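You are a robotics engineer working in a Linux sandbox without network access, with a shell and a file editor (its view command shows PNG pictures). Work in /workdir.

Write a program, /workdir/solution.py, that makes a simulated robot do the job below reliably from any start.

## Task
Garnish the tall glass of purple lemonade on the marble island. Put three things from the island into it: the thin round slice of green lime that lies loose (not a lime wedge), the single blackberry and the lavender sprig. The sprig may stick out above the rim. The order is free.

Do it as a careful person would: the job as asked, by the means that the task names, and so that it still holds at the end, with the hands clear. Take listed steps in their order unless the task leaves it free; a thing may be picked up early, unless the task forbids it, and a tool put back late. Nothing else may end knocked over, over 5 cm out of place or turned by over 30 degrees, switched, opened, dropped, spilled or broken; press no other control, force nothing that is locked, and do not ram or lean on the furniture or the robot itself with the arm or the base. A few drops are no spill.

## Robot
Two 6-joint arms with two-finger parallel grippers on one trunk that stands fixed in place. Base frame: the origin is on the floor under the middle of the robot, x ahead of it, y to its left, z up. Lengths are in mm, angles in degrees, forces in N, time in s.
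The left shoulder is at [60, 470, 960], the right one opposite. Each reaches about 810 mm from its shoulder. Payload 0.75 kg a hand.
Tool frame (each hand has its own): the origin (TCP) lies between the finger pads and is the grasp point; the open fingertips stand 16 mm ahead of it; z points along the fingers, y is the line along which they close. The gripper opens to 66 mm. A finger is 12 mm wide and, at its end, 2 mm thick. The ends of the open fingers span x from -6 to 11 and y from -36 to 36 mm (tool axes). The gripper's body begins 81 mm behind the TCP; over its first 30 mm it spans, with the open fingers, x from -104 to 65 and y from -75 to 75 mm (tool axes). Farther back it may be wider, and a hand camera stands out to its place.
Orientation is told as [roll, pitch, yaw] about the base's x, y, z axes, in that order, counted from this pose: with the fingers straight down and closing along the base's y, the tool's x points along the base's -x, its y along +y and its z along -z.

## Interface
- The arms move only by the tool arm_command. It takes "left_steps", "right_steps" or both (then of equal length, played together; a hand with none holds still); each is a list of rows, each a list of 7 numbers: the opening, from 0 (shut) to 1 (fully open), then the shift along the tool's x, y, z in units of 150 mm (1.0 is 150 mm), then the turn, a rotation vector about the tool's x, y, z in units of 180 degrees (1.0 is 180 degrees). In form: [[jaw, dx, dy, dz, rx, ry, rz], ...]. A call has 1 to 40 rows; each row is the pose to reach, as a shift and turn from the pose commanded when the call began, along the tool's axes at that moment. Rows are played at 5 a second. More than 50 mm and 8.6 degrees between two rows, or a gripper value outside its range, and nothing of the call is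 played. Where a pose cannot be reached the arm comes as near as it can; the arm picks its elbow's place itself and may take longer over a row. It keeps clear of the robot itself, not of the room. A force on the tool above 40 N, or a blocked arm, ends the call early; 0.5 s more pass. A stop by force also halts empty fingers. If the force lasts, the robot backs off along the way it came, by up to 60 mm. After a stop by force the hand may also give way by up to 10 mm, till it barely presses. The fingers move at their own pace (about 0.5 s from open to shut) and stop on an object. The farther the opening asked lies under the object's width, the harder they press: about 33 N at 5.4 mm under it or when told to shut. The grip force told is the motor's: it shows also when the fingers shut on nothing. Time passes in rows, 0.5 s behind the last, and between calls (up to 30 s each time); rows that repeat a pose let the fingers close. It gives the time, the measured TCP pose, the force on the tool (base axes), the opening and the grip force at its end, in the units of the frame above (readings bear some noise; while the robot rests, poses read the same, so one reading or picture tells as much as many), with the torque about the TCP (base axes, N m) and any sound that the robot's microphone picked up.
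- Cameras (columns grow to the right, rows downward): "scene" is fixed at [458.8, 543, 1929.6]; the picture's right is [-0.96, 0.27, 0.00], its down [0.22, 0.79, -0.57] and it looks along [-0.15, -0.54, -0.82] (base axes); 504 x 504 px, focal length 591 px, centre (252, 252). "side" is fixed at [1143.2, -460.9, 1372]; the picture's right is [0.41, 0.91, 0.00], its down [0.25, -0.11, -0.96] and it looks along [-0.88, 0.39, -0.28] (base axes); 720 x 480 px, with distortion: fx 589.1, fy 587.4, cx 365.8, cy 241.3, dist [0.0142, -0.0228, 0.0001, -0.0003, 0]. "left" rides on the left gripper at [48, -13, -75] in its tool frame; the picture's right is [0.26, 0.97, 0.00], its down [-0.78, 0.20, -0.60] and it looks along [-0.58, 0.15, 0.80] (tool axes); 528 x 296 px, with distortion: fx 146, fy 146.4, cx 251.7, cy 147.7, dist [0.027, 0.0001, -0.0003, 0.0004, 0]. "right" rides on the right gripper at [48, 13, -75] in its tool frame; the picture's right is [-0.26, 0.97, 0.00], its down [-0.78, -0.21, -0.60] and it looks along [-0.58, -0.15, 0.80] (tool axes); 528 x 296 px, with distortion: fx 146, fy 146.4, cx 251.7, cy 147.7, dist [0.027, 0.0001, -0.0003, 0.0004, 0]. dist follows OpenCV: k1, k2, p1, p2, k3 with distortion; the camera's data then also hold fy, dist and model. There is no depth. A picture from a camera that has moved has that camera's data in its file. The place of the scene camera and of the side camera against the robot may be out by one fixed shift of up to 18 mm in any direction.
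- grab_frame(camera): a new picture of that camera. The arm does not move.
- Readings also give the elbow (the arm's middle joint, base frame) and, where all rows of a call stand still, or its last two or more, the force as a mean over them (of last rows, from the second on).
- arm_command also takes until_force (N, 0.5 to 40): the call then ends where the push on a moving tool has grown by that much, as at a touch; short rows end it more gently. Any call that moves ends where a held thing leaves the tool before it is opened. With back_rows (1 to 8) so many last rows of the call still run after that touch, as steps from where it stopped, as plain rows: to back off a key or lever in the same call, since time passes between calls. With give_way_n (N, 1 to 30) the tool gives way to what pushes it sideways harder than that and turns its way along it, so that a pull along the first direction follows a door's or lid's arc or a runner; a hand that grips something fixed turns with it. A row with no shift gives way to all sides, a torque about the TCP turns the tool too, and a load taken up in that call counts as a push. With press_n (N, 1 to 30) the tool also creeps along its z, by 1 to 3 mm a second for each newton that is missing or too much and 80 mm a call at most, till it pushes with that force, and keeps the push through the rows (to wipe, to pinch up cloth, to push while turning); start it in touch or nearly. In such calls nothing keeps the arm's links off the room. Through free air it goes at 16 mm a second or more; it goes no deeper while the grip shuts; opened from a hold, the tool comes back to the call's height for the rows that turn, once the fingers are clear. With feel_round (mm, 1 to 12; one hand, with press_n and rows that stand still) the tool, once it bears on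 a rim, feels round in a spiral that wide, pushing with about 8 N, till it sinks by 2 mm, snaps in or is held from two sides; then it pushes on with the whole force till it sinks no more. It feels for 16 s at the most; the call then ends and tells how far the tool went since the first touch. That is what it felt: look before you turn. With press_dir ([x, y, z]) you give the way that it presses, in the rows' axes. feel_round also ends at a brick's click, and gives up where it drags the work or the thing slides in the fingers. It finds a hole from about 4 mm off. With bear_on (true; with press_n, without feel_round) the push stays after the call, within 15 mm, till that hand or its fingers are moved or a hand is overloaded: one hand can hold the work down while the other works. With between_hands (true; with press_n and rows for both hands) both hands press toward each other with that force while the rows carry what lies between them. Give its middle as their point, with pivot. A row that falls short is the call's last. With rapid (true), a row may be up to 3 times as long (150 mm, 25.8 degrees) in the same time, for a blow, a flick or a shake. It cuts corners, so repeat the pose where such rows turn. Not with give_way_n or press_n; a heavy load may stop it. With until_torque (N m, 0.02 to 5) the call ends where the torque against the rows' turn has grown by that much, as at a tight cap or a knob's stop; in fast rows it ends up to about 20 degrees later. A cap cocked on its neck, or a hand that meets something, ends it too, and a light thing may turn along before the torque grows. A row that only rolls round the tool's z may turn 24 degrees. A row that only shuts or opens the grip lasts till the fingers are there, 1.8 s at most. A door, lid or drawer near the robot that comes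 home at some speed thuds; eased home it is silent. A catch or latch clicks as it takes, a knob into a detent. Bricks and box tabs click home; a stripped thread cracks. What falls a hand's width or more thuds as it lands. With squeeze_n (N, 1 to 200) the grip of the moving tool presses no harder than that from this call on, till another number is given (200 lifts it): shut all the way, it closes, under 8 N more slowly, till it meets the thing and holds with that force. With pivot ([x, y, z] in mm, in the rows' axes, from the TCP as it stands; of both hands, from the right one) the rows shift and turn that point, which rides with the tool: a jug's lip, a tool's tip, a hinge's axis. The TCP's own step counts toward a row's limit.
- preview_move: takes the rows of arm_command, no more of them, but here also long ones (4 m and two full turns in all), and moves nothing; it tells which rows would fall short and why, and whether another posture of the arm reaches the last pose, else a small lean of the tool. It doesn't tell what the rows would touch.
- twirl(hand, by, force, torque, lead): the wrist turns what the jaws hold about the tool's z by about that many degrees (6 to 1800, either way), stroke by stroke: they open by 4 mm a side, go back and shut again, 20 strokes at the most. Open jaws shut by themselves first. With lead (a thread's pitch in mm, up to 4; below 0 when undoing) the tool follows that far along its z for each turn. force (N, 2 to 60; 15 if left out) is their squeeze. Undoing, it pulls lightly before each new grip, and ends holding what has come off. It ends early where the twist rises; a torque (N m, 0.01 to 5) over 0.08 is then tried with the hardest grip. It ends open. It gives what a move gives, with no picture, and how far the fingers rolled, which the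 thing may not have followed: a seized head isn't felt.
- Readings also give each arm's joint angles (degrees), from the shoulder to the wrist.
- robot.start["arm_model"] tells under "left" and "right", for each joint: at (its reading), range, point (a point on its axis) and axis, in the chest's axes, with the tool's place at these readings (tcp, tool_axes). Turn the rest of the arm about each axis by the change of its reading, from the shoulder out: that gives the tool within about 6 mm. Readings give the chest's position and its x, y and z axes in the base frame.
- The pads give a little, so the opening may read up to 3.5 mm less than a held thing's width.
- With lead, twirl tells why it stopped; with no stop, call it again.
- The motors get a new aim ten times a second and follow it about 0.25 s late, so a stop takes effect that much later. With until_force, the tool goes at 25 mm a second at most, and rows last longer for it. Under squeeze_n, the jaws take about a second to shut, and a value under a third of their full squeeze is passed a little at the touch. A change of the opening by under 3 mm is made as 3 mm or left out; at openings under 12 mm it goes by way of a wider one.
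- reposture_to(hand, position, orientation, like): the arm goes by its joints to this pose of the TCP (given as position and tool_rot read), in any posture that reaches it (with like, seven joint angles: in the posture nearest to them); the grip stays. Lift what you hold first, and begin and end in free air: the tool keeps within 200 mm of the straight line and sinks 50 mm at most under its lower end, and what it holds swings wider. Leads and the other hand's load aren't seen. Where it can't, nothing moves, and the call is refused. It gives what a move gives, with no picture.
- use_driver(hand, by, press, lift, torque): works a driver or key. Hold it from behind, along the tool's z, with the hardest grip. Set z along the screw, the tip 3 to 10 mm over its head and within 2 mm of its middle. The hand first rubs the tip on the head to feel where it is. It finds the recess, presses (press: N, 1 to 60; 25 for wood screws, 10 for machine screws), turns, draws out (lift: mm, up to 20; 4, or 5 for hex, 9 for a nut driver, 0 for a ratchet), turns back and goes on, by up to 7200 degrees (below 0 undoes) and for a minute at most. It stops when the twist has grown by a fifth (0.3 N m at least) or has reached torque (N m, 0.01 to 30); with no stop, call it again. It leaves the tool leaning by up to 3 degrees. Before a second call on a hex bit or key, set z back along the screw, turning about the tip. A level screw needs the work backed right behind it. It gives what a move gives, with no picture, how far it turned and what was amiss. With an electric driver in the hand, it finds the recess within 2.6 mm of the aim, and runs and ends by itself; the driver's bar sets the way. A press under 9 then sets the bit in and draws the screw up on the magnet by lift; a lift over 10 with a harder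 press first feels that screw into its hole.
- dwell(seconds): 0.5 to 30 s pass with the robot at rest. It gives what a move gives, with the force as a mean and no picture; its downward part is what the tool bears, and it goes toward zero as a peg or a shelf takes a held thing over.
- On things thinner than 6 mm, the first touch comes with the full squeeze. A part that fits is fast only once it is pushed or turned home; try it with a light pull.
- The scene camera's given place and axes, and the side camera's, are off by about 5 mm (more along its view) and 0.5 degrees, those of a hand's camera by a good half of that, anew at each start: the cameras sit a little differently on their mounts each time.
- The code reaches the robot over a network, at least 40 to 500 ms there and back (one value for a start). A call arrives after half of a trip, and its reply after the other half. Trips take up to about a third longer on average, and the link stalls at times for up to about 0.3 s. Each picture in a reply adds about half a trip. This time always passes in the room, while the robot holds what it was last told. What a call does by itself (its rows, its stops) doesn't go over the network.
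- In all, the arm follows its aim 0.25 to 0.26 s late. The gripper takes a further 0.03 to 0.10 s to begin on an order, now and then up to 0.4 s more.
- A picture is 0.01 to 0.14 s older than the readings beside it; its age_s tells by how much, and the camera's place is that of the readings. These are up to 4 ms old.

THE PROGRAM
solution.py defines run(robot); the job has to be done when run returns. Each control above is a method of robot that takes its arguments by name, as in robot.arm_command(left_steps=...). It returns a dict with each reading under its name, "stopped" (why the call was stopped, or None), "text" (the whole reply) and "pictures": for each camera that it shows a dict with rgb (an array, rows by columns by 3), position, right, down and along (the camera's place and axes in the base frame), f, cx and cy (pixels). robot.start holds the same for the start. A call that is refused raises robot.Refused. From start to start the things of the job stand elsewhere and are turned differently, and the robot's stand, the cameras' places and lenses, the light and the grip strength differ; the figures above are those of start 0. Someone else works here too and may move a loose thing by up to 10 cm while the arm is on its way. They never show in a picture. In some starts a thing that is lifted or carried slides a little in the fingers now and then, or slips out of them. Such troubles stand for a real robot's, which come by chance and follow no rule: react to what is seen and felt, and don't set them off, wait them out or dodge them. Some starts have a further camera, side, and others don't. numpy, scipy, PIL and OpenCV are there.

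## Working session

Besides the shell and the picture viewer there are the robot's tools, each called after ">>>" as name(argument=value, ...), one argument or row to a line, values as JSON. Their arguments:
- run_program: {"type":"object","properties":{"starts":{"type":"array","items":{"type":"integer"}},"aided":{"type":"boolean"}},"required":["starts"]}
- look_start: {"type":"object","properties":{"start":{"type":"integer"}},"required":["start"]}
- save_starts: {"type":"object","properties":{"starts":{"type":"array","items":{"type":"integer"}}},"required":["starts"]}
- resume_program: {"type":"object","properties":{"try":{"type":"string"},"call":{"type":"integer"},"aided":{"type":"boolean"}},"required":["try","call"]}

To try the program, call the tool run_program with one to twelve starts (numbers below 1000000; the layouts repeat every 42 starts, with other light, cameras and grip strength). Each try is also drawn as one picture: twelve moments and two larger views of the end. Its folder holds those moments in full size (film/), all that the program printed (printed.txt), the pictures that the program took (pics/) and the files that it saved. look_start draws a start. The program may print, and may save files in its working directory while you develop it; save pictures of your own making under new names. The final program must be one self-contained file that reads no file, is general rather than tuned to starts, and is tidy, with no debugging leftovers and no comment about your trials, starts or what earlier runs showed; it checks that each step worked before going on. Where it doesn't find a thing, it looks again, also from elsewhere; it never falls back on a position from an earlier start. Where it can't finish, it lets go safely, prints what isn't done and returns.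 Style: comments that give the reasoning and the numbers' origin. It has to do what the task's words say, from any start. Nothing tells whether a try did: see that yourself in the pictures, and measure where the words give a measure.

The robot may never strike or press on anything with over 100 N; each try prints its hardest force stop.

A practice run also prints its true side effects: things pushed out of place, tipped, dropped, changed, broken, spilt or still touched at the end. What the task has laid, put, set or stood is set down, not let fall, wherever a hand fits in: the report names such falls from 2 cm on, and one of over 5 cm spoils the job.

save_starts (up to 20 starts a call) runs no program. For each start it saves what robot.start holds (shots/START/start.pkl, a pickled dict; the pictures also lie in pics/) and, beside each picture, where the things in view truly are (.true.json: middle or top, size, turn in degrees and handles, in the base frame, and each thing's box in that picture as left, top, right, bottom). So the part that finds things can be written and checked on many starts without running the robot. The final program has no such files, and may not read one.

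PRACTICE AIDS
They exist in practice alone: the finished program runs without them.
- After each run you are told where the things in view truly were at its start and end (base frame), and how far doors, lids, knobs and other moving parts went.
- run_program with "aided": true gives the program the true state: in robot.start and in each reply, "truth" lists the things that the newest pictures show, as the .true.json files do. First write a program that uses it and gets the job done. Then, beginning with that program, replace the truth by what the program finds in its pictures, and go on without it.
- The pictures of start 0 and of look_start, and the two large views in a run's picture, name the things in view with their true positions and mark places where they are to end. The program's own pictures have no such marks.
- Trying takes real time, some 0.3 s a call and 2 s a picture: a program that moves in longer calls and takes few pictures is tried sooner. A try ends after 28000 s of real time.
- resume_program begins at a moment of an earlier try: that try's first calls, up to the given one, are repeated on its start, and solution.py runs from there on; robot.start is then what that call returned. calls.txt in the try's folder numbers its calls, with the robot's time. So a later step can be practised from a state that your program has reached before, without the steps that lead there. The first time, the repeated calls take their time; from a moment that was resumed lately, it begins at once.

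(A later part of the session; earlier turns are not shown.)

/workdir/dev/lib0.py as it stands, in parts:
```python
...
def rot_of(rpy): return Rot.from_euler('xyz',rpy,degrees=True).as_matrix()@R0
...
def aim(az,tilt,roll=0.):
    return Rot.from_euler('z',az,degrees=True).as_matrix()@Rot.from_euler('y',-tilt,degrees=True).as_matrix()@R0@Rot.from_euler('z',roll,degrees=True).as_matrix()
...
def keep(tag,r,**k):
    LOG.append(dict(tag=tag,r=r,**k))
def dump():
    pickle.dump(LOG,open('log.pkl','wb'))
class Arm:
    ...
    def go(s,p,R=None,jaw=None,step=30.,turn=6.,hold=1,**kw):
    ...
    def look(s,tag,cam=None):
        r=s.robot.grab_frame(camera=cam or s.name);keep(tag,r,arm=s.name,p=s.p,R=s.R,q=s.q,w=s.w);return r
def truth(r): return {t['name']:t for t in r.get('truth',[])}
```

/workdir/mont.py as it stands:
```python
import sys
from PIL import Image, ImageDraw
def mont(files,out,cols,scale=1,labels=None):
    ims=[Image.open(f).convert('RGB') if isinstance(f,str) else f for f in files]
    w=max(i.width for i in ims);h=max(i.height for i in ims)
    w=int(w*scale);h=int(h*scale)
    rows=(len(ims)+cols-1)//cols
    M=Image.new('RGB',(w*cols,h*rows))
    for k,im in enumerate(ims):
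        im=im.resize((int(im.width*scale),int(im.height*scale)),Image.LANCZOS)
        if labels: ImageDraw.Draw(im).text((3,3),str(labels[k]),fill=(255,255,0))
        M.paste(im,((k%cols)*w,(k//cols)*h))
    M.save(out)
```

```bash
cd /workdir/runs/003_start1; ls . pics film; head -c 7000 printed.txt; cat calls.txt | head -8
```

```text
.:
calls.txt
film
film.png
log.pkl
pics
printed.txt
solution.py

film:
00_0s.png
01_4s.png
02_4s.png
03_9s.png
04_15s.png
05_15s.png
06_20s.png
07_20s.png
08_24s.png
09_30s.png
10_30s.png
11_30s.png

pics:
000_left.json
000_left.png
000_right.json
000_right.png
000_scene.json
000_scene.png
000_side.json
000_side.png
002_left.json
002_left.png
005_left.json
005_left.png
006_scene.json
006_scene.png
007_side.json
007_side.png
009_left.json
009_left.png
010_side.json
010_side.png
030_left.json
030_left.png
031_side.json
031_side.png
032_scene.json
032_scene.png
034_right.json
034_right.png
037_right.json
037_right.png
038_left.json
038_left.png
039_side.json
039_side.png
['Refused', 'start']
left go [ 330.  400. 1220.] got [ 326.6  401.8 1218.8] err [-3.4  1.8 -1.2] rot [-0.   0.2  0.3] F [ -9.5   2.4 -13. ] w 65.9 0.0 stop None pics [] t 1.8 2.7
t: 1.8
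left_position: [326.6, 401.8, 1218.8]
left_tool_rot: [-0.1, -14.8, -19.7]
left_ft_force: [-9.5, 2.4, -13.0]
left_ft_torque: [0.17, 0.23, 0.07]
left_grip_width: 65.9
left_grasp_force: 0.0
left_joint angles: [13.0, -18.1, 0.0, 78.4, 1.8, 104.9, -6.0]
left_elbow: [24.9, 478.1, 1264.1]
right_position: [300.1, -470.0, 1158.4]
right_tool_rot: [-0.1, 0.3, -0.2]
right_ft_force: [0.1, 0.6, 0.5]
right_ft_torque: [-0.08, -0.02, -0.01]
right_grip_width: 65.9
right_grasp_force: 0.1
right_joint angles: [0.1, -19.3, 0.0, 90.8, -0.1, 108.9, 0.2]
right_elbow: [17.0, -470.0, 1263.1]
left joints allow a turn about the tool's z of: [160.0, -180.0]
chest position: [-0.0, -0.1, 960.0]
chest axes: [[1.0, 0.0, 0.0], [0.0, 1.0, 0.0], [0.0, 0.0, 1.0]]
dict_keys(['stopped', 'text', 't', 'left_position', 'left_tool_rot', 'left_ft_force', 'left_ft_torque', 'left_grip_width', 'left_grasp_force', 'left_joint angles', 'left_elbow', 'right_position', 'right_tool_rot', 'right_ft_force', 'right_ft_torque', 'right_grip_width', 'right_grasp_force', 'right_joint angles', 'right_elbow', "left joints allow a turn about the tool's z of", 'chest position', 'chest axes', 'truth', 'pictures'])
taken
dict_keys(['stopped', 'text', 'taken', 'truth', 'pictures'])
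[{'name': 'lime slice', 'centre': [467.0, 266.0, 919.0], 'size': [40.0, 39.0, 8.0], 'yaw': -56.0, 'tilt': 0, 'foot_top_z': [915.0, 923.0]}, {'name': 'tall cocktail glass', 'centre': [446.0, 28.0, 994.0], 'size': [80.0, 80.0, 158.0], 'yaw': 90.0, 'tilt': 0, 'foot_top_z': [915.0, 1073.0]}, {'name': 'blackberry', 'centre': [471.0, 129.0, 927.0], 'size': [21.0, 21.0, 24.0], 'yaw': 52.0, 'tilt': 0, 'foot_top_z': [915.0, 939.0]}, {'name': 'lavender sprig', 'centre': [426.0, -176.0, 927.0], 'size': [205.0, 33.0, 39.0], 'yaw': 105.0, 'tilt': 160, 'foot_top_z': [902.0, 952.0]}, {'name': 'large shaker t
{'stopped': None, 'text': 'left hand would fall short: row 2 (row 2: joint 5 at its end (1 is at the shoulder); short by 465.0 mm and 0.0 degrees; no clear posture reaches the last pose from here)', 'left hand would fall short': 'row 2 (row 2: joint 5 at its end (1 is at the shoulder); short by 465.0 mm and 0.0 degrees; no clear posture reaches the last pose from here)', 'truth': [{'name': 'lime slice', 'centre': [467.0, 266.0, 919.0], 'size': [40.0, 39.0, 8.0], 'yaw': -56.0, 'tilt': 0, 'foot_top_z': [915.0, 923.0]}, {'name': 'tall cocktail glass', 'centre': [446.0, 28.0, 994.0], 'size': [80.0, 80.0, 158.0], 'yaw': 90.0, 'tilt': 0, 'foot_top_z': [915.0, 1073.0]}, {'name': 'blackberry', 'centre': [471.0, 129.0, 927.0], 'size': [21.0, 21.0, 24.0], 'yaw': 52.0, 'tilt': 0, 'foot_top_z': [915.0, 939.0]}, {'name': 'lavender sprig', 'centre': [426.0, -176.0, 927.0], 'size': [205.0, 33.0, 39.0], 'yaw': 105.0, 'tilt': 160, 'foot_top_z': [902.0, 952.0]}, {'name': 'large shaker tin', 'centre': [365.0, 488.0, 1003.0], 'size': [93.0, 93.0, 175.0], 'yaw': 90.0, 'tilt': 0, 'foot_top_z': [915.0, 1090.0]}, {'name': 'copper teapot handle', 'centre': [643.0, -448.0, 1091.0], 'moves': 'turns', 'axis':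 [-0.54, 0.84, 0.0], 'pivot': [643.0, -448.0, 1025.0], 'now': -0.0, 'shut_open': [-124.0, 124.0]}, {'name': 'small glass jug', 'centre': [438.0, 604.0, 948.0], 'size': [120.0, 92.0, 67.0], 'yaw': 90.0, 'tilt': 0, 'foot_top_z': [915.0, 982.0]}, {'name': 'small glass lid', 'centre': [643.0, -448.0, 1046.0], 'size': [76.0, 76.0, 30.0], 'yaw': 90.0, 'tilt': 0, 'foot_top_z': [1031.0, 1061.0]}, {'name': 'ribbed glass teapot', 'centre': [633.0, -432.0, 975.0], 'size': [155.0, 118.0, 120.0], 'yaw': 123.0, 'tilt': 0, 'foot_top_z': [915.0, 1035.0]}, {'name': 'small shaker tin', 'centre': [596.0, 563.0, 977.0], 'size': [86.0, 86.0, 124.0], 'yaw': 90.0, 'tilt': 0, 'foot_top_z': [915.0, 1039.0]}, {'name': 'sugar syrup cup', 'centre': [641.0, 406.0, 965.0], 'size': [87.0, 87.0, 56.0], 'yaw': 90.0, 'tilt': 0, 'foot_top_z': [937.0, 993.0]}, {'name': 'ice cube', 'centre': [427.0, 38.0, 1041.0], 'size': [44.0, 24.0, 18.0], 'yaw': -120.0, 'tilt': 7, 'foot_top_z': [1031.0, 1052.0]}, {'name': 'ice cube', 'centre': [458.0, 34.0, 1038.0], 'size': [45.0, 24.0, 18.0], 'yaw': 27.0, 'tilt': 60, 'foot_top_z': [1012.0, 1064.0]}], 'pictures': {}}
left go [ 350.  250. 1150.] got [ 348.8  252.2 1154.5] err [-1.2  2.2  4.5] rot [ 0.2 -0.5  0.1] F [1.2 0.7 6.6] w 65.9 0.1 stop None pics [] t 4.1 1.6
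left go [ 380.  200. 1080.] got [ 380.9  200.8 1084. ] err [0.9 0.8 4. ] rot [ 0.1 -0.5  0.3] F [ 1.4 -0.5  7.8] w 65.9 0.0 stop None pics [] t 6.1 1.5
left go [ 380.  200. 1060.] got [ 380.   200.8 1064.5] err [0.  0.8 4.5] rot [ 0.1 -0.5  0.3] F [1.2 0.  6.9] w 65.9 0.1 stop None pics [] t 7.5 1.0
left go [ 380.  200. 1080.] got [ 378.8  201.4 1076.6] err [-1.2  1.4 -3.4] rot [ 0.7  0.2 -0. ] F [-8.5  7.6 -8.2] w 65.9 0.0 stop None pics [] t 8.5 0.9
left go [ 380.  200. 1082.] got [ 378.6  201.2 1077.7] err [-1.4  1.2 -4.3] rot [ 0.7  0.2 -0. ] F [-7.5  7.1 -7.4] w 65.9 0.0 stop None pics [] t 9.5 0.9
left go [ 380.  200. 1084.] got [ 379.   201.  1079.7] err [-1.   1.  -4.3] rot [ 0.7  0.2 -0. ] F [-7.7  7.3 -8.1] w 65.9 0.1 stop None pics [] t 10.5 1.1
left go [ 380.  200. 1086.] got [ 378.9  200.7 1081.9] err [-1.1  0.7 -4.1] rot [ 0.6  0.1 -0. ] F [-6.9  7.7 -8.6] w 65.9 0.1 stop None pics [] t 11.5 1.0
left go [ 380.  200. 1084.] got [ 379.1  200.7 1082.1] err [-0.9  0.7 -1.9] rot [ 0.6  0.1 -0. ] F [-4.1  2.8  0. ] w 65.9 0.0 stop None pics [] t 12.5 1.0
left go [ 380.  200. 1082.] got [ 379.9  200.  1082.4] err [-0.1  0.   0.4] rot [ 0.3 -0.2 -0. ] F [-0.8  0.1  3.7] w 65.9 0.1 stop None pics [] t 13.5 1.0
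left go [ 380.  200. 1080.] got [ 380.   199.9 1080.5] err [ 0.  -0.1  0.5] rot [ 0.3 -0.2 -0. ] F [ 3.3 -2.7  7.6] w 65.9 0.0 stop None pics [] t 14.5 1.0
left go [ 382.  200. 1080.] got [ 380.4  200.4 1080.2] err [-1.6  0.4  0.2] rot [ 0.3 -0.2 -0. ] F [-4.5  1.3  2.8] w 65.9 0.2 stop None pics [] t 15.5 1.0
left go [ 384.  200. 1080.] got [ 381.7  201.5 1078.9] err [-2.3  1.5 -1.1] rot [ 0.5 -0.  -0. ] F [-6.7  5.2 -1.6] w 65.9 0.0 stop None pics [] t 16.5 1.1
left go [ 386.  200. 1080.] got [ 384.1  201.1 1078. ] err [-1.9  1.1 -2. ] rot [ 0.5  0.  -0. ] F [-11.    7.1  -7.5] w 65.9 0.1 stop None pics [] t 17.5 0.9
left go [ 384.  200. 1080.] got [ 384.2  201.  1078.2] err [ 0.2  1.  -1.8] rot [ 0.5 -0.  -0. ] F [-2.   3.5 -0.9] w 65.9 0.0 stop None pics [] t 18.5 1.0
left go [ 382.  200. 1080.] got [ 383.6  200.1 1078. ] err [ 1.6  0.1 -2. ] rot [0.5 0.1 0. ] F [ 3.4 -0.3  3. ] w 65.9 0.0 stop None pics [] t 19.5 0.9
left go [ 380.  200. 1080.] got [ 382.6  199.1 1077.5] err [ 2.6 -0.9 -2.5] rot [0.5 0.2 0. ] F [ 6.5 -3.7  4.8] w 65.9 0.1 stop None pics [] t 20.5 0.9
t: 22.1
left_position: [382.4, 199.2, 1077.1]
left_tool_rot: [0.3, -29.5, -45.1]
left_ft_force: [4.8, -3.7, 4.5]
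left_mean force: [5.96, -3.73, 3.87]
left_ft_torque: 1 1.8 s arm_command
2 1.9 s grab_frame
3 2.1 s preview_move
4 4.1 s arm_command
5 4.2 s grab_frame
6 4.3 s grab_frame
7 4.5 s grab_frame
8 6.1 s arm_command
```

View /workdir/runs/003_start1/film.png

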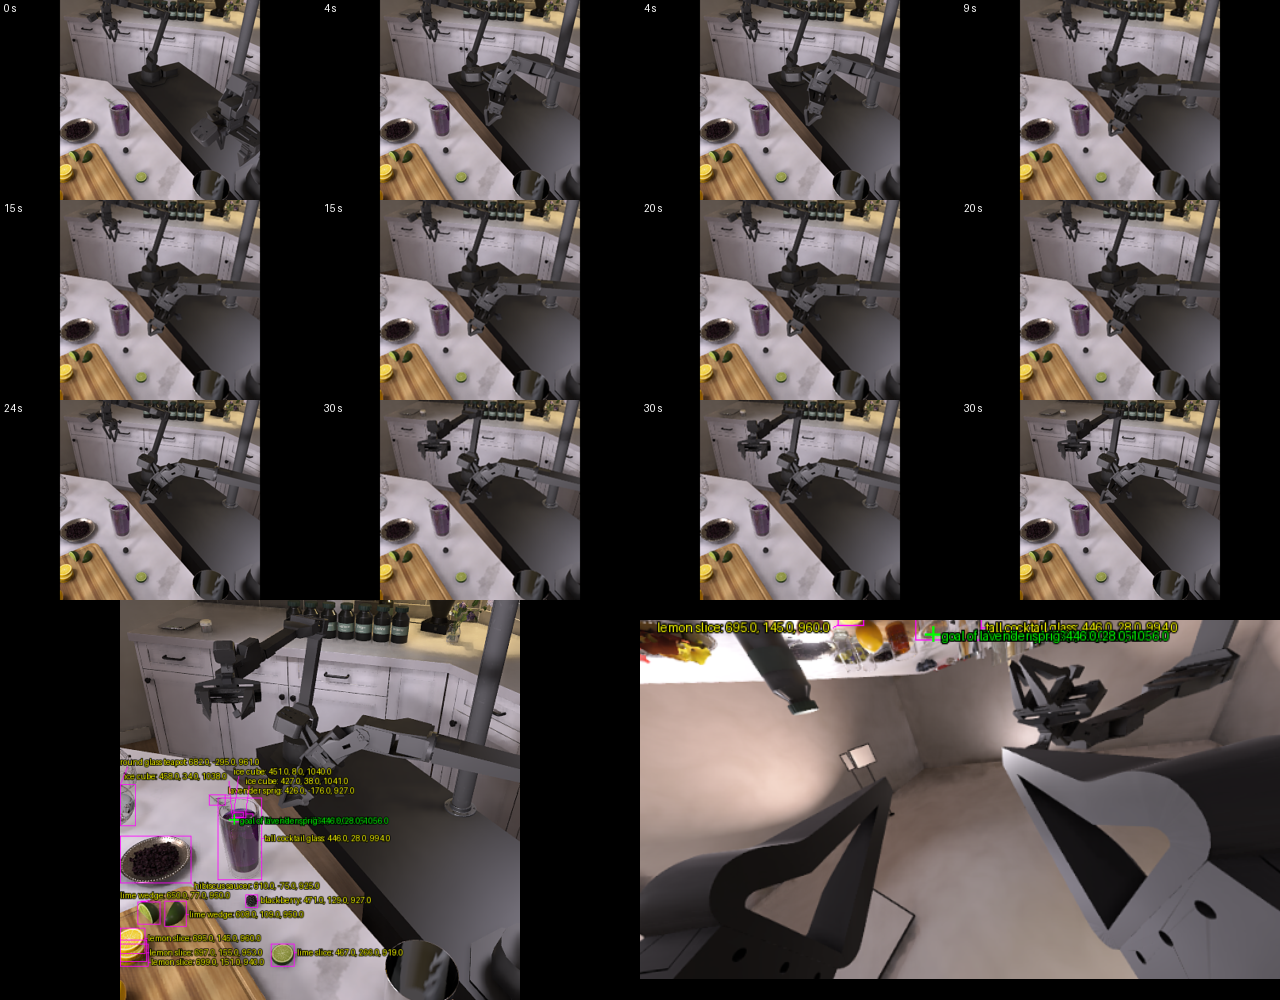

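```bash
cd /workdir; python3 -c "
from mont import *
fs=['002_left','005_left','009_left','030_left','034_right','038_left']
mont([f'runs/003_start1/pics/{f}.png' for f in fs],'m1.png',2,1.5,fs)
a=Image.open('runs/003_start1/pics/039_side.png');b=Image.open('runs/003_start1/pics/010_side.png')
mont([a,b],'m2.png',2,1.2)
"
```

```text
(no output)
```

View /workdir/m1.png

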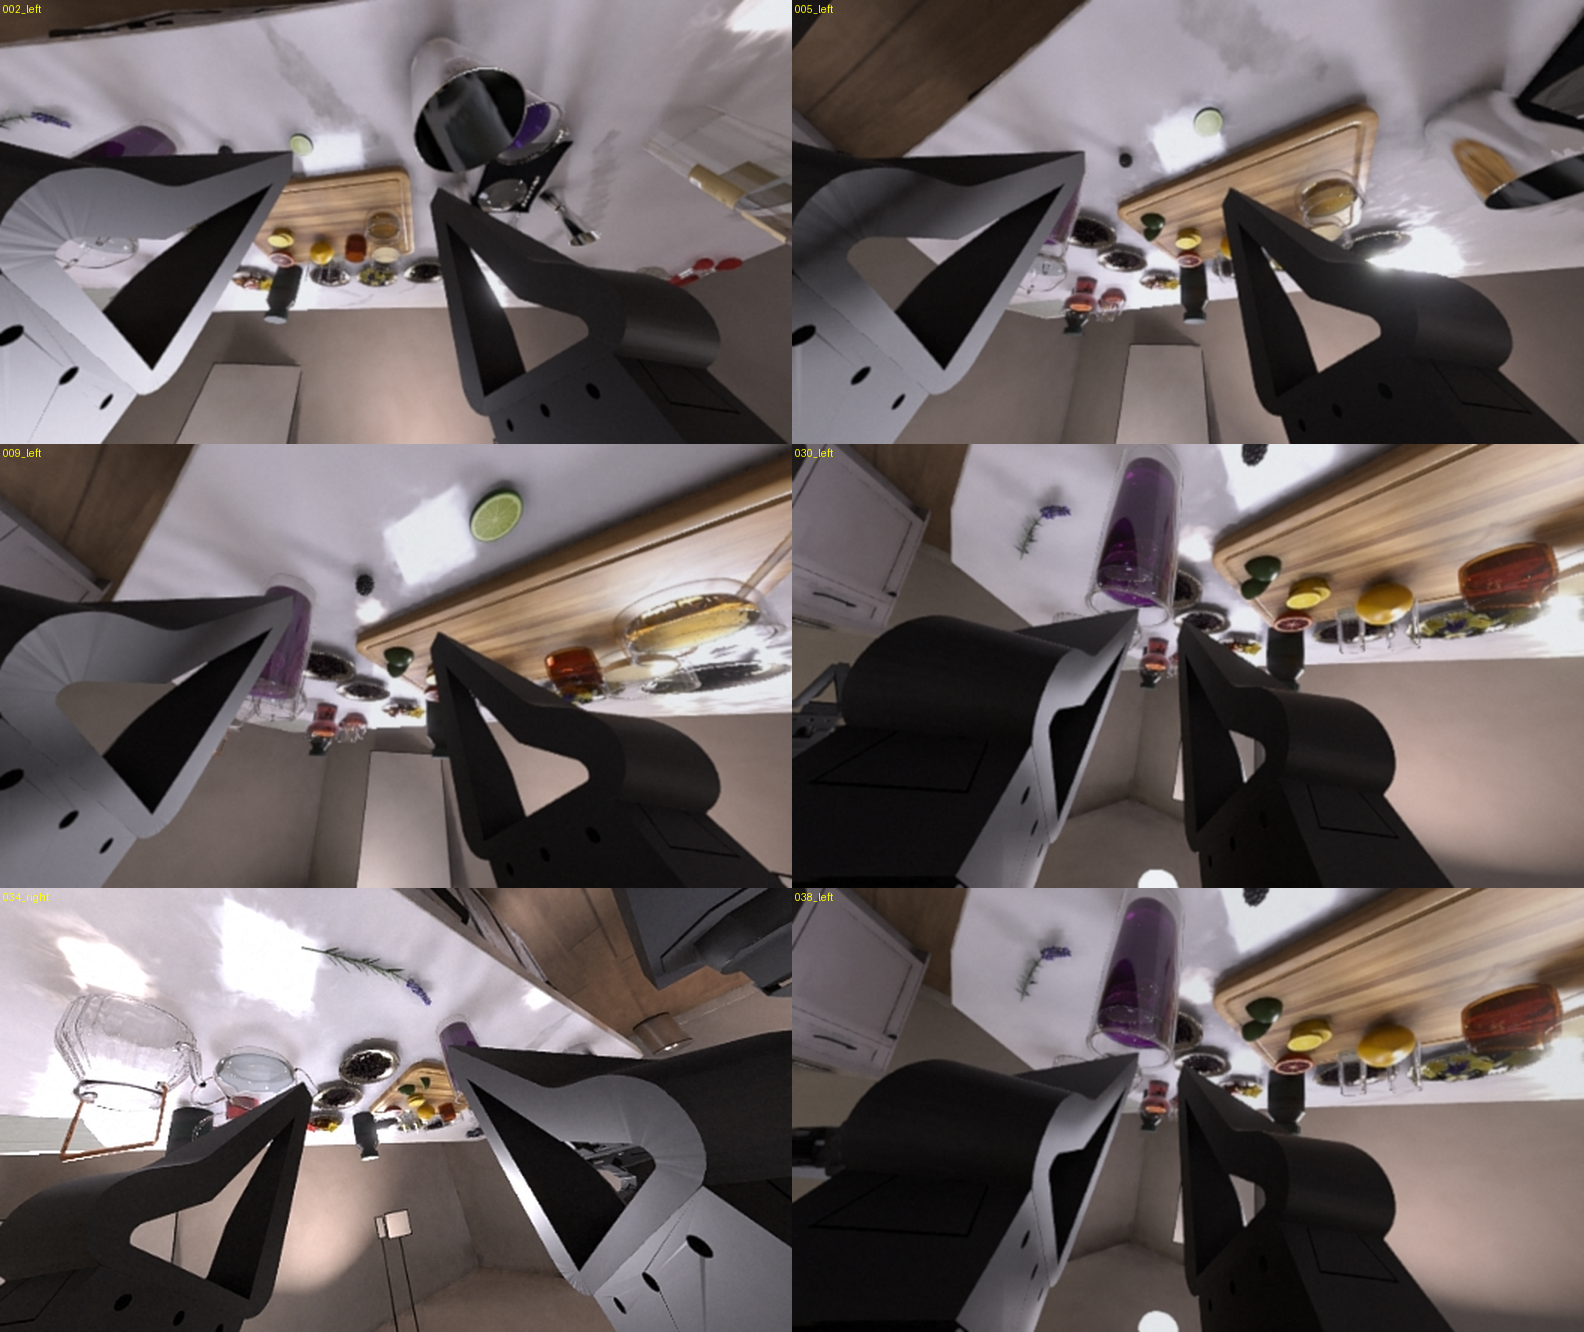

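View /workdir/m2.png

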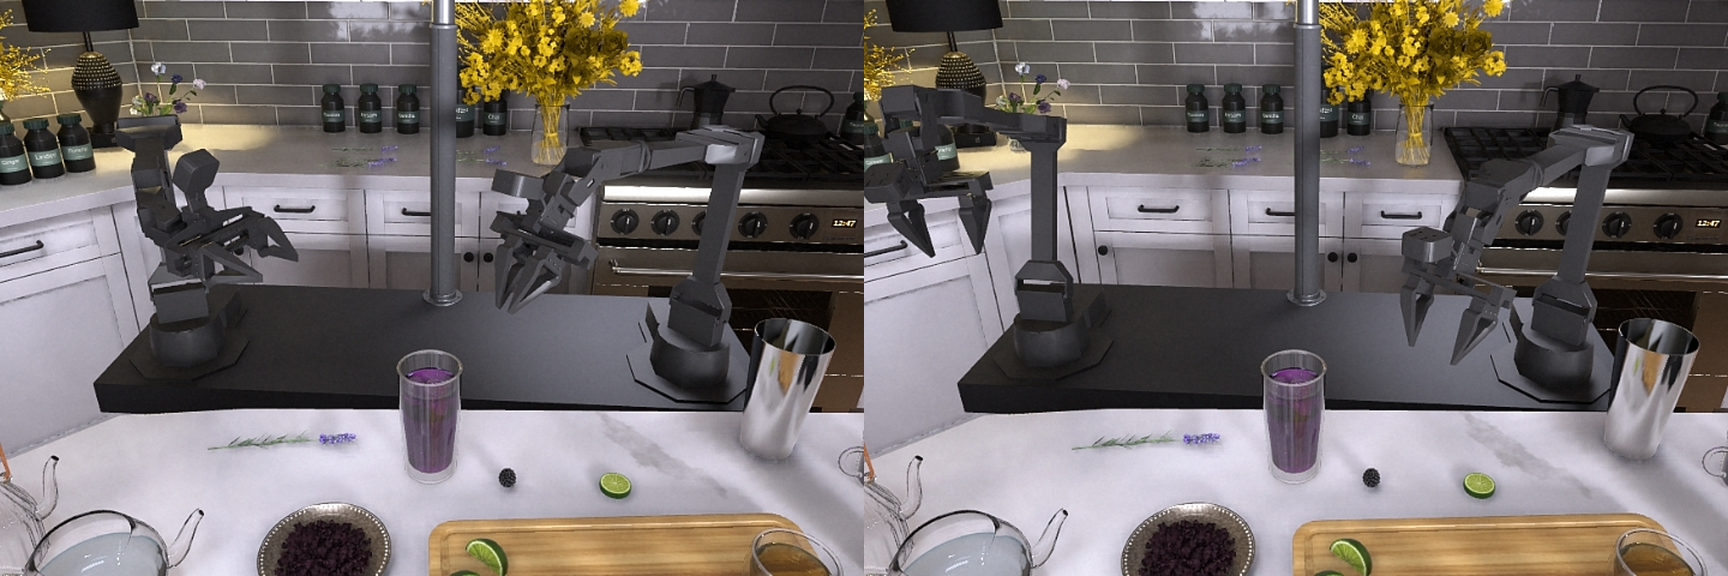

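```bash
cd /workdir/dev; cat > geo.py <<'E'
import numpy as np, cv2, pickle, json
from scipy.spatial.transform import Rotation as Rot
from PIL import Image, ImageDraw
import sys; sys.path.insert(0,'/workdir')
from mont import mont
def camR(p):
    M=np.array([p['right'],p['down'],p['along']],float).T
    u,_,v=np.linalg.svd(M);return u@v
def K_of(p): return np.array([[p['f'],0,p['cx']],[0,p.get('fy',p['f']),p['cy']],[0,0,1.]])
def D_of(p): return np.array(p.get('dist',np.zeros(5)),float)
def proj(p,X,R=None,c=None):
    R=camR(p) if R is None else R;c=np.array(p['position']) if c is None else c
    Y=(np.atleast_2d(X)-c)@R
    uv=cv2.projectPoints(Y.astype(float),np.zeros(3),np.zeros(3),K_of(p),D_of(p))[0].reshape(-1,2)
    uv[Y[:,2]<=0]=np.nan
    return uv
def circle(c,r,z,n=40):
    a=np.linspace(0,2*np.pi,n);return np.c_[c[0]+r*np.cos(a),c[1]+r*np.sin(a),np.full(n,z)]
def overlay(p,T,s=1.5):
    im=Image.fromarray(p['rgb']).resize((int(p['rgb'].shape[1]*s),int(p['rgb'].shape[0]*s)),Image.BICUBIC);d=ImageDraw.Draw(im)
    def pl(X,col):
        uv=(proj(p,X)+.5)*s
        if np.isfinite(uv).all() and np.abs(uv).max()<5000: d.line([tuple(x) for x in uv],fill=col)
    for t in T:
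        if t['name'] in('lime slice','blackberry','tall cocktail glass','large shaker tin'):
            for z in t['foot_top_z']: pl(circle(t['centre'],t['size'][0]/2,z),(255,0,0))
    return im
E
python3 -c "
from geo import *
L=pickle.load(open('../runs/003_start1/log.pkl','rb'))
s=pickle.load(open('../shots/1/start.pkl','rb'))
T=json.load(open('../shots/1/pics/000_left.true.json'))['things']+L[1]['r']['truth']
ims=[overlay(s['pictures']['left'],T)]
for e in L:
    for c,p in e['r']['pictures'].items():
        if c in('left','right') and e['tag']!='f': ims.append(overlay(p,T));print(e['tag'],c,p['age_s'],p['position'])
mont(ims,'../m1.png',2)
# start-pose error from the boxes
import glob
from scipy.optimize import least_squares
for i in range(0,12):
  s=pickle.load(open(f'../shots/{i}/start.pkl','rb'))
  o=''
  for c in ['left','right','scene','side']:
    p=s['pictures'][c];T=json.load(open(f'../shots/{i}/pics/000_{c}.true.json'))['things']
    e=[]
    for t in T:
        if 'box' in t and t['name'] in('lime slice','blackberry','small glass lid','sugar syrup cup','wide glass lid'):
            b=t['box'];e.append(np.round(np.array([b[0]+b[2],b[1]+b[3]])/2-proj(p,t['centre'])[0],1).tolist())
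    o+=f' {c} {e}'
  print(i,o)
"
```

```text
a left 0.024 [ 260.5  413.  1279.9]
b left 0.046 [ 285.9  288.5 1208.8]
c left 0.04 [ 315.2  248.4 1125.4]
d left 0.028 [ 310.6  178.3 1167. ]
e right 0.046 [ 266.3 -348.4 1211.4]
0  left [[13.4, -6.1], [2.4, -0.6], [1.4, -0.8]] right [[-1.8, -1.4]] scene [[-3.3, -3.2], [-3.5, -3.0], [-0.6, -0.1]] side [[-5.6, 8.6], [-4.0, 8.1], [-15.4, 14.4], [-18.2, 7.2]]
1  left [[-15.1, 6.6], [-11.3, -3.1]] right [[-14.4, -7.5]] scene [[7.6, -7.1], [8.5, -5.0]] side [[-7.4, 2.5], [-6.1, 2.5], [-8.9, -19.3]]
2  left [[18.4, 17.5], [5.5, 8.3], [3.7, 1.0]] right [[-1.5, -3.8]] scene [[-0.6, 10.4], [-0.5, 10.4], [0.2, 11.7]] side [[1.4, 1.3], [1.9, 2.5]]
3  left [[1.5, -3.5], [2.7, -3.1], [0.6, -3.8]] right [[3.6, 0.9]] scene [[-2.4, -0.7], [-2.5, -0.8], [-4.4, 4.8]] side [[-6.4, 7.4], [-7.1, 8.2]]
4  left [[-25.7, 1.6], [-9.8, 3.5], [-8.5, -6.4]] right [[17.4, -8.0]] scene [[-6.2, 5.5], [-6.0, 5.5]] side [[2.1, 5.1], [2.1, 4.8], [0.7, 7.7], [3.7, 0.9], [-31.2, 9.4]]
5  left [[-16.3, -13.6], [-3.8, -4.6], [-5.0, -2.5], [-4.4, -6.8]] right [[-4.7, -4.4]] scene [[-8.9, 4.0], [-10.8, 3.8], [-11.1, 2.8], [-31.0, -8.9]] side [[-2.6, 4.9], [-2.7, 6.3], [-3.9, 5.1], [-3.6, 4.9], [-29.9, -3.8]]
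6  left [[5.5, -1.6], [12.2, 2.3], [1.2, 4.1]] right [[-8.5, -5.2]] scene [[5.4, -0.6], [5.2, -0.7]] side [[6.0, 1.4], [5.6, 1.2], [7.3, 7.6], [8.0, 0.1]]
7  left [[7.6, 6.9], [2.6, 1.7], [2.7, -4.0]] right [[-16.4, -1.8]] scene [[3.7, -2.2], [4.1, -3.3], [14.5, 2.3]] side [[-2.2, 4.0], [-3.1, 4.3]]
8  left [[25.7, 21.7], [10.4, 7.7], [6.0, -0.0]] right [[3.8, -0.5]] scene [[5.7, -6.4], [7.2, -6.5], [3.6, 0.1]] side [[-6.9, 3.1], [-7.4, 3.1]]
9  left [[-9.6, -6.9], [-4.3, 2.3], [-1.9, -3.8]] right [[10.2, -10.2]] scene [[1.8, 3.8], [2.5, 4.0], [1.1, 3.0]] side [[-1.6, 1.1], [-1.5, 1.8], [-15.2, -0.0]]
10  left [] right [] scene [[-6.6, 1.9], [-6.6, 2.1]] side [[6.2, 6.4], [6.4, 6.7]]
11  left [[10.4, 2.9]] right [[-11.9, -7.5]] scene [[7.0, -2.6], [5.8, -2.4]] side [[3.8, 6.6], [3.6, 7.0]]
```

View /workdir/m1.png

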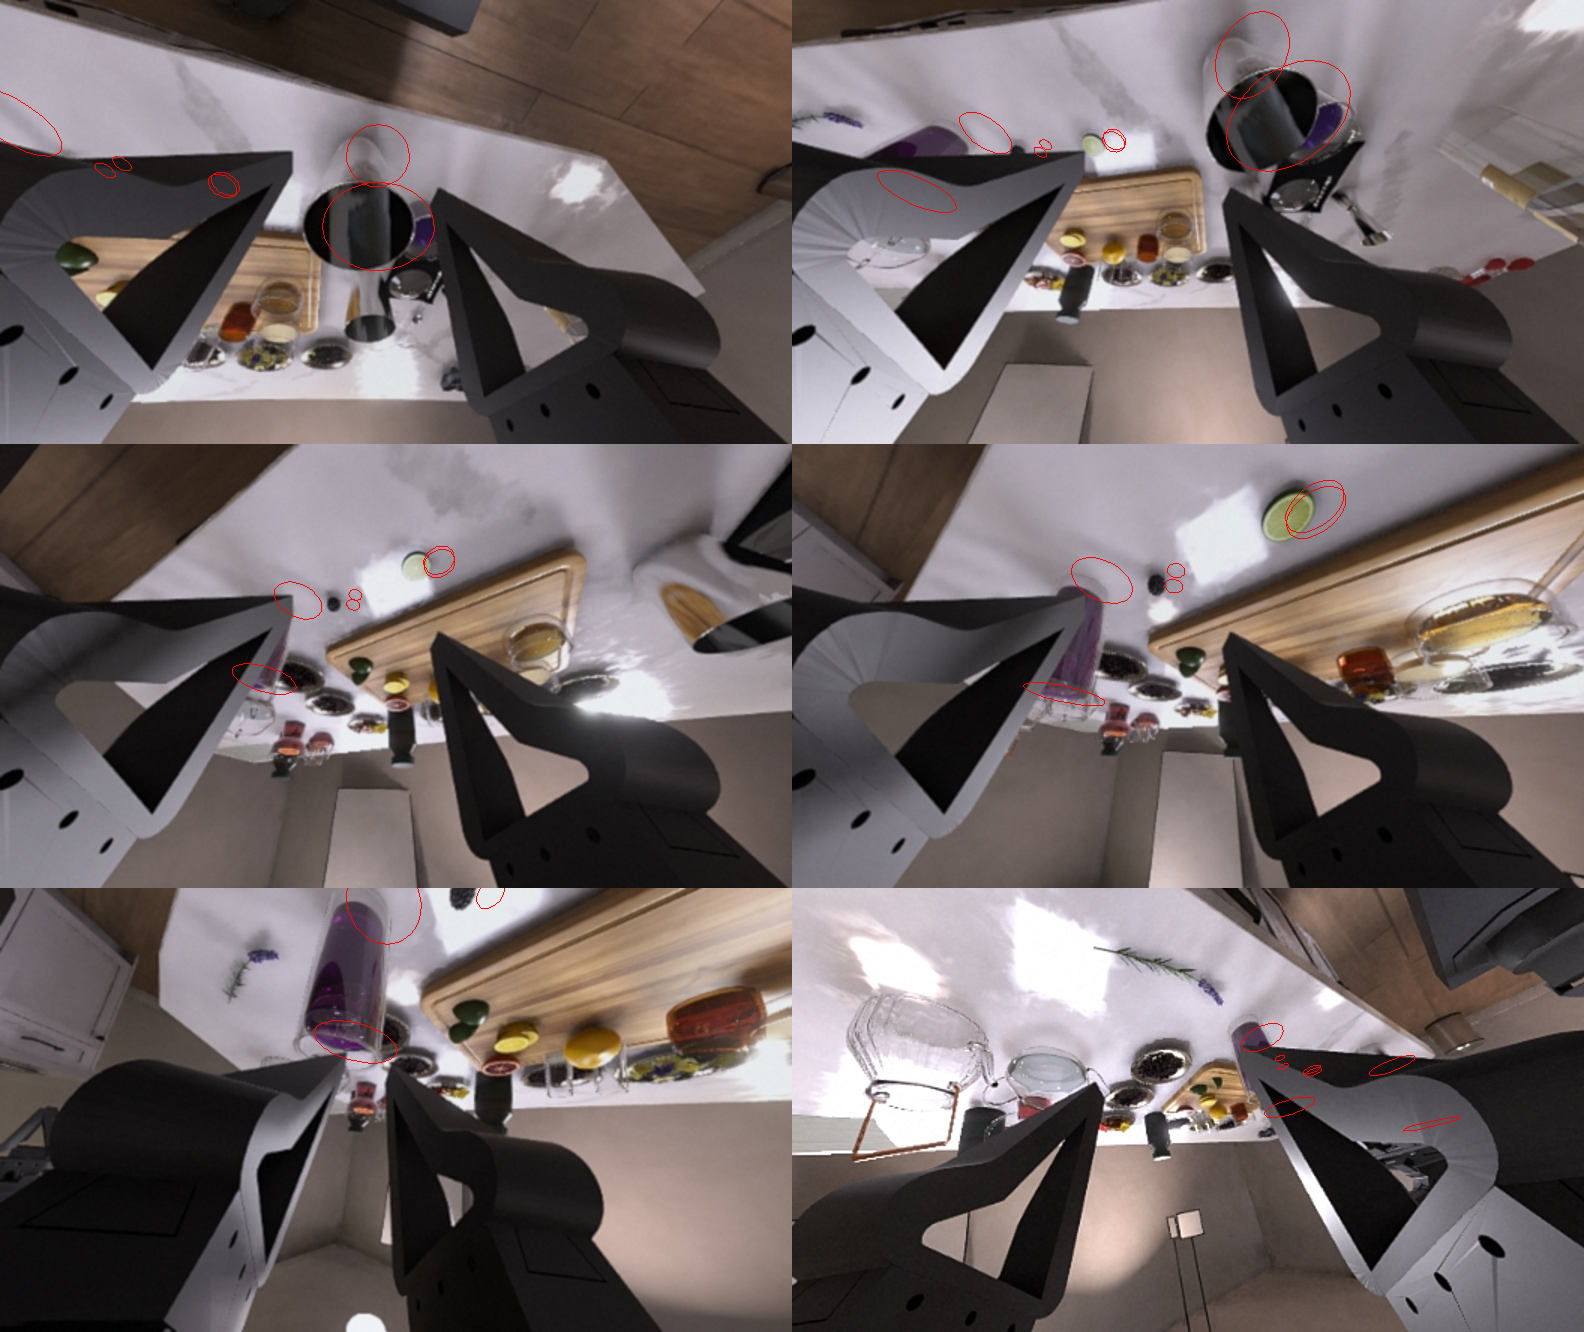

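```bash
cd /workdir/dev; cat > kin0.py <<'E'
SH={'left':np.array([60.,470,960]),'right':np.array([60.,-470,960])}
SG={'left':-1.,'right':1.}
L1,L2,L3,KINK=305.9,300.,199.7,11.31
LIM=np.array([[-175,175],[-104,70],[12,178],[-175,175],[-105,126],[-175,175.]])
def rz(a): a=np.radians(a);c,s=np.cos(a),np.sin(a);return np.array([[c,-s,0],[s,c,0],[0,0,1.]])
def ry(a): a=np.radians(a);c,s=np.cos(a),np.sin(a);return np.array([[c,0,s],[0,1,0],[-s,0,c]])
def fk(n,q):
    s=SG[n];W=rz(s*q[0]);e=SH[n]+W@ry(q[1]+KINK)[:,2]*L1;F=W@ry(q[1]+q[2]);w=e+F[:,2]*L2
    R=F@rz(s*q[3])@ry(q[4])@rz(s*q[5]);return w+R[:,2]*L3,R,e,w
def ik(n,p,R,flip=False):
    s=SG[n];d=p-R[:,2]*L3-SH[n];D=np.linalg.norm(d)
    if D>L1+L2-1: return None
    az=np.degrees(np.arctan2(d[1],d[0]));el=np.degrees(np.arctan2(np.hypot(d[0],d[1]),d[2]))
    f1=el-np.degrees(np.arccos((L1**2+D*D-L2**2)/(2*L1*D)));f2=el+np.degrees(np.arccos((L2**2+D*D-L1**2)/(2*L2*D)))
    M=(rz(az)@ry(f2)).T@R
    k=-1 if flip else 1
    a=np.degrees(np.arctan2(k*M[1,2],k*M[0,2]));b=k*np.degrees(np.arccos(np.clip(M[2,2],-1,1)));c=np.degrees(np.arctan2(k*M[2,1],-k*M[2,0]))
    return np.array([s*az,f1-KINK,f2-f1+KINK,s*a,b,s*c])
def box(x,y,z,d=15):
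    g=[np.linspace(a,b,int(np.ceil(abs(b-a)/d))+1) for a,b in (x,y,z)]
    return np.stack(np.meshgrid(*g),-1).reshape(-1,3)
def hand_pts(w=66):
    P=[box((-40,65),(-75,75),(-81,-125)),box((-110,-40),(-28,28),(-81,-135)),box((-35,35),(-35,35),(-125,-230))]
    for z in np.linspace(16,-81,10):
        t=(16-z)/97
        for s in(-1,1): P.append(box((-6-14*t,11+14*t),(s*w/2,s*(w/2+3+40*t)),(z,z)))
    return np.vstack(P)
HP=hand_pts()
def clearance(n,p,R,obs,H=HP):
    q=ik(n,p,R)
    if q is None or (q<LIM[:,0]+3).any() or (q>LIM[:,1]-3).any(): return -99
    _,_,e,w=fk(n,q)
    X=H@R.T+p;A=e+np.linspace(0,1,10)[:,None]*(w-e)
    c=X[:,2].min()-915
    for (x,y,r,top) in obs:
        for P,m in((X,0),(A,35)):
            c=min(c,np.hypot(np.maximum(np.hypot(P[:,0]-x,P[:,1]-y)-r,0),np.maximum(P[:,2]-top,0)).min()-m)
    return c
def path_clear(n,p0,Ra,p1,Rb,obs):
    rv=Rot.from_matrix(Ra.T@Rb).as_rotvec()
    return min(clearance(n,p0+(p1-p0)*t,Ra@Rot.from_rotvec(rv*t).as_matrix(),obs) for t in np.linspace(0,1,12))
def obstacles(T):
    return [(*t['centre'][:2],max(t['size'][:2])/2,t['foot_top_z'][1]) for k,t in T.items() if k in('tall cocktail glass','large shaker tin','small shaker tin','ribbed glass teapot','round glass teapot','sugar syrup cup','vodka bottle')]
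E
cat > e2.py <<'E'
def run(robot):
    L=Arm(robot,'left');Rr=Arm(robot,'right')
    T=truth(robot.start);obs=obstacles(T);keep('start',robot.start)
    g=np.array(T['tall cocktail glass']['centre']);b=np.array(T['blackberry']['centre']);l=np.array(T['lime slice']['centre'])
    rng=np.random.default_rng(1)
    L.go([320,380,1200],aim(-20,10));L.look('c')
    L.go([350,280,1150],aim(-35,15));L.look('c')
    n=0
    for k in range(3000):
        R=aim(rng.uniform(-85,0),rng.uniform(-5,45),rng.uniform(-50,50))
        tg=[b,l,(b+l)/2][rng.integers(3)]
        p=tg-R[:,2]*rng.uniform(45,240)+rng.normal(0,15,3)
        q=ik('left',p,R)
        if q is None or q[4]<25 or path_clear('left',L.cp,L.cR,p,R,obs)<28: continue
        ok=True
        for X in(b,l):
            y=R.T@(X-p)-[48,-13,-75]
            u=y@np.array([[.26,.97,0],[-.78,.2,-.6],[-.58,.15,.8]]).T
            uv=u[:2]/u[2]*146+[252,148]
            if u[2]<0 or not(30<uv[0]<500 and 25<uv[1]<(92 if uv[0]<215 else 115)): ok=False
        if not ok: continue
        L.go(p,R,hold=2);L.look('c');n+=1
        if n>=32: break
    for j in (.75,.5,.25,.1,0,1):
        L.go(L.cp,jaw=j,hold=3);L.look('jaw')
    dump()
E
cat lib0.py kin0.py e2.py > ../solution.py; cat lib0.py kin0.py > k.py; python3 -c "
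from k import *
print(ik('left',np.array([382.4,199.2,1077.1]),rot_of([0.3,-29.5,-45.1])))
print(fk('left',[38.7,-6.9,99.5,3.3,58.1,-7.5])[::2])
import pickle
for i in range(6):
  s=pickle.load(open(f'../shots/{i}/start.pkl','rb'))
  for c in ('left','right'):
    p=s['pictures'][c];R=rot_of(s[c+'_tool_rot']);print(i,c,p['f'],p['fy'],p['cx'],p['cy'],p['dist'],np.round(R.T@(p['position']-s[c+'_position']),1),np.round(R.T@p['along'],3),np.round(R.T@p['right'],3))
"
```

```text
[38.67163631 -6.91937619 99.61224225  3.37605026 57.9772068  -7.39077504]
(array([ 382.42424048,  199.18434321, 1077.51404454]), array([  78.3569583 ,  455.2933032 , 1264.99433626]))
0 left 146.0 146.4 251.7 147.7 [ 0.027   0.0001 -0.0003  0.0004  0.    ] [ 48.8 -12.3 -75.7] [-0.578  0.151  0.802] [0.255 0.967 0.002]
0 right 146.0 146.4 251.7 147.7 [ 0.027   0.0001 -0.0003  0.0004  0.    ] [ 46.9  11.9 -74.2] [-0.577 -0.154  0.802] [-0.257  0.966  0.001]
1 left 146.0 146.4 251.7 147.7 [ 0.027   0.0001 -0.0003  0.0004  0.    ] [ 48.5 -12.1 -75.9] [-0.577  0.153  0.802] [ 0.255  0.967 -0.   ]
1 right 146.0 146.4 251.7 147.7 [ 0.027   0.0001 -0.0003  0.0004  0.    ] [ 47.6  10.9 -74. ] [-0.576 -0.153  0.803] [-0.257  0.966 -0.   ]
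2 left 146.0 146.4 251.7 147.7 [ 0.027   0.0001 -0.0003  0.0004  0.    ] [ 47.4 -12.7 -76. ] [-0.577  0.153  0.802] [ 0.255  0.967 -0.001]
2 right 146.0 146.4 251.7 147.7 [ 0.027   0.0001 -0.0003  0.0004  0.    ] [ 50.   12.5 -74.1] [-0.577 -0.153  0.803] [-0.256  0.967 -0.   ]
3 left 146.0 146.4 251.7 147.7 [ 0.027   0.0001 -0.0003  0.0004  0.    ] [ 49.2 -13.2 -75.5] [-0.577  0.151  0.803] [0.256 0.967 0.002]
3 right 146.0 146.4 251.7 147.7 [ 0.027   0.0001 -0.0003  0.0004  0.    ] [ 47.1  13.3 -74. ] [-0.576 -0.154  0.802] [-0.257  0.967  0.001]
4 left 146.0 146.4 251.7 147.7 [ 0.027   0.0001 -0.0003  0.0004  0.    ] [ 48.1 -13.4 -75.7] [-0.577  0.153  0.802] [ 0.256  0.967 -0.   ]
4 right 146.0 146.4 251.7 147.7 [ 0.027   0.0001 -0.0003  0.0004  0.    ] [ 48.4  14.2 -73.8] [-0.576 -0.152  0.803] [-0.256  0.967 -0.001]
5 left 146.0 146.4 251.7 147.7 [ 0.027   0.0001 -0.0003  0.0004  0.    ] [ 48.7 -13.2 -75.7] [-0.576  0.152  0.803] [ 0.256  0.967 -0.   ]
5 right 146.0 146.4 251.7 147.7 [ 0.027   0.0001 -0.0003  0.0004  0.    ] [ 46.8  13.1 -74.2] [-0.576 -0.153  0.803] [-0.257  0.966 -0.001]
```

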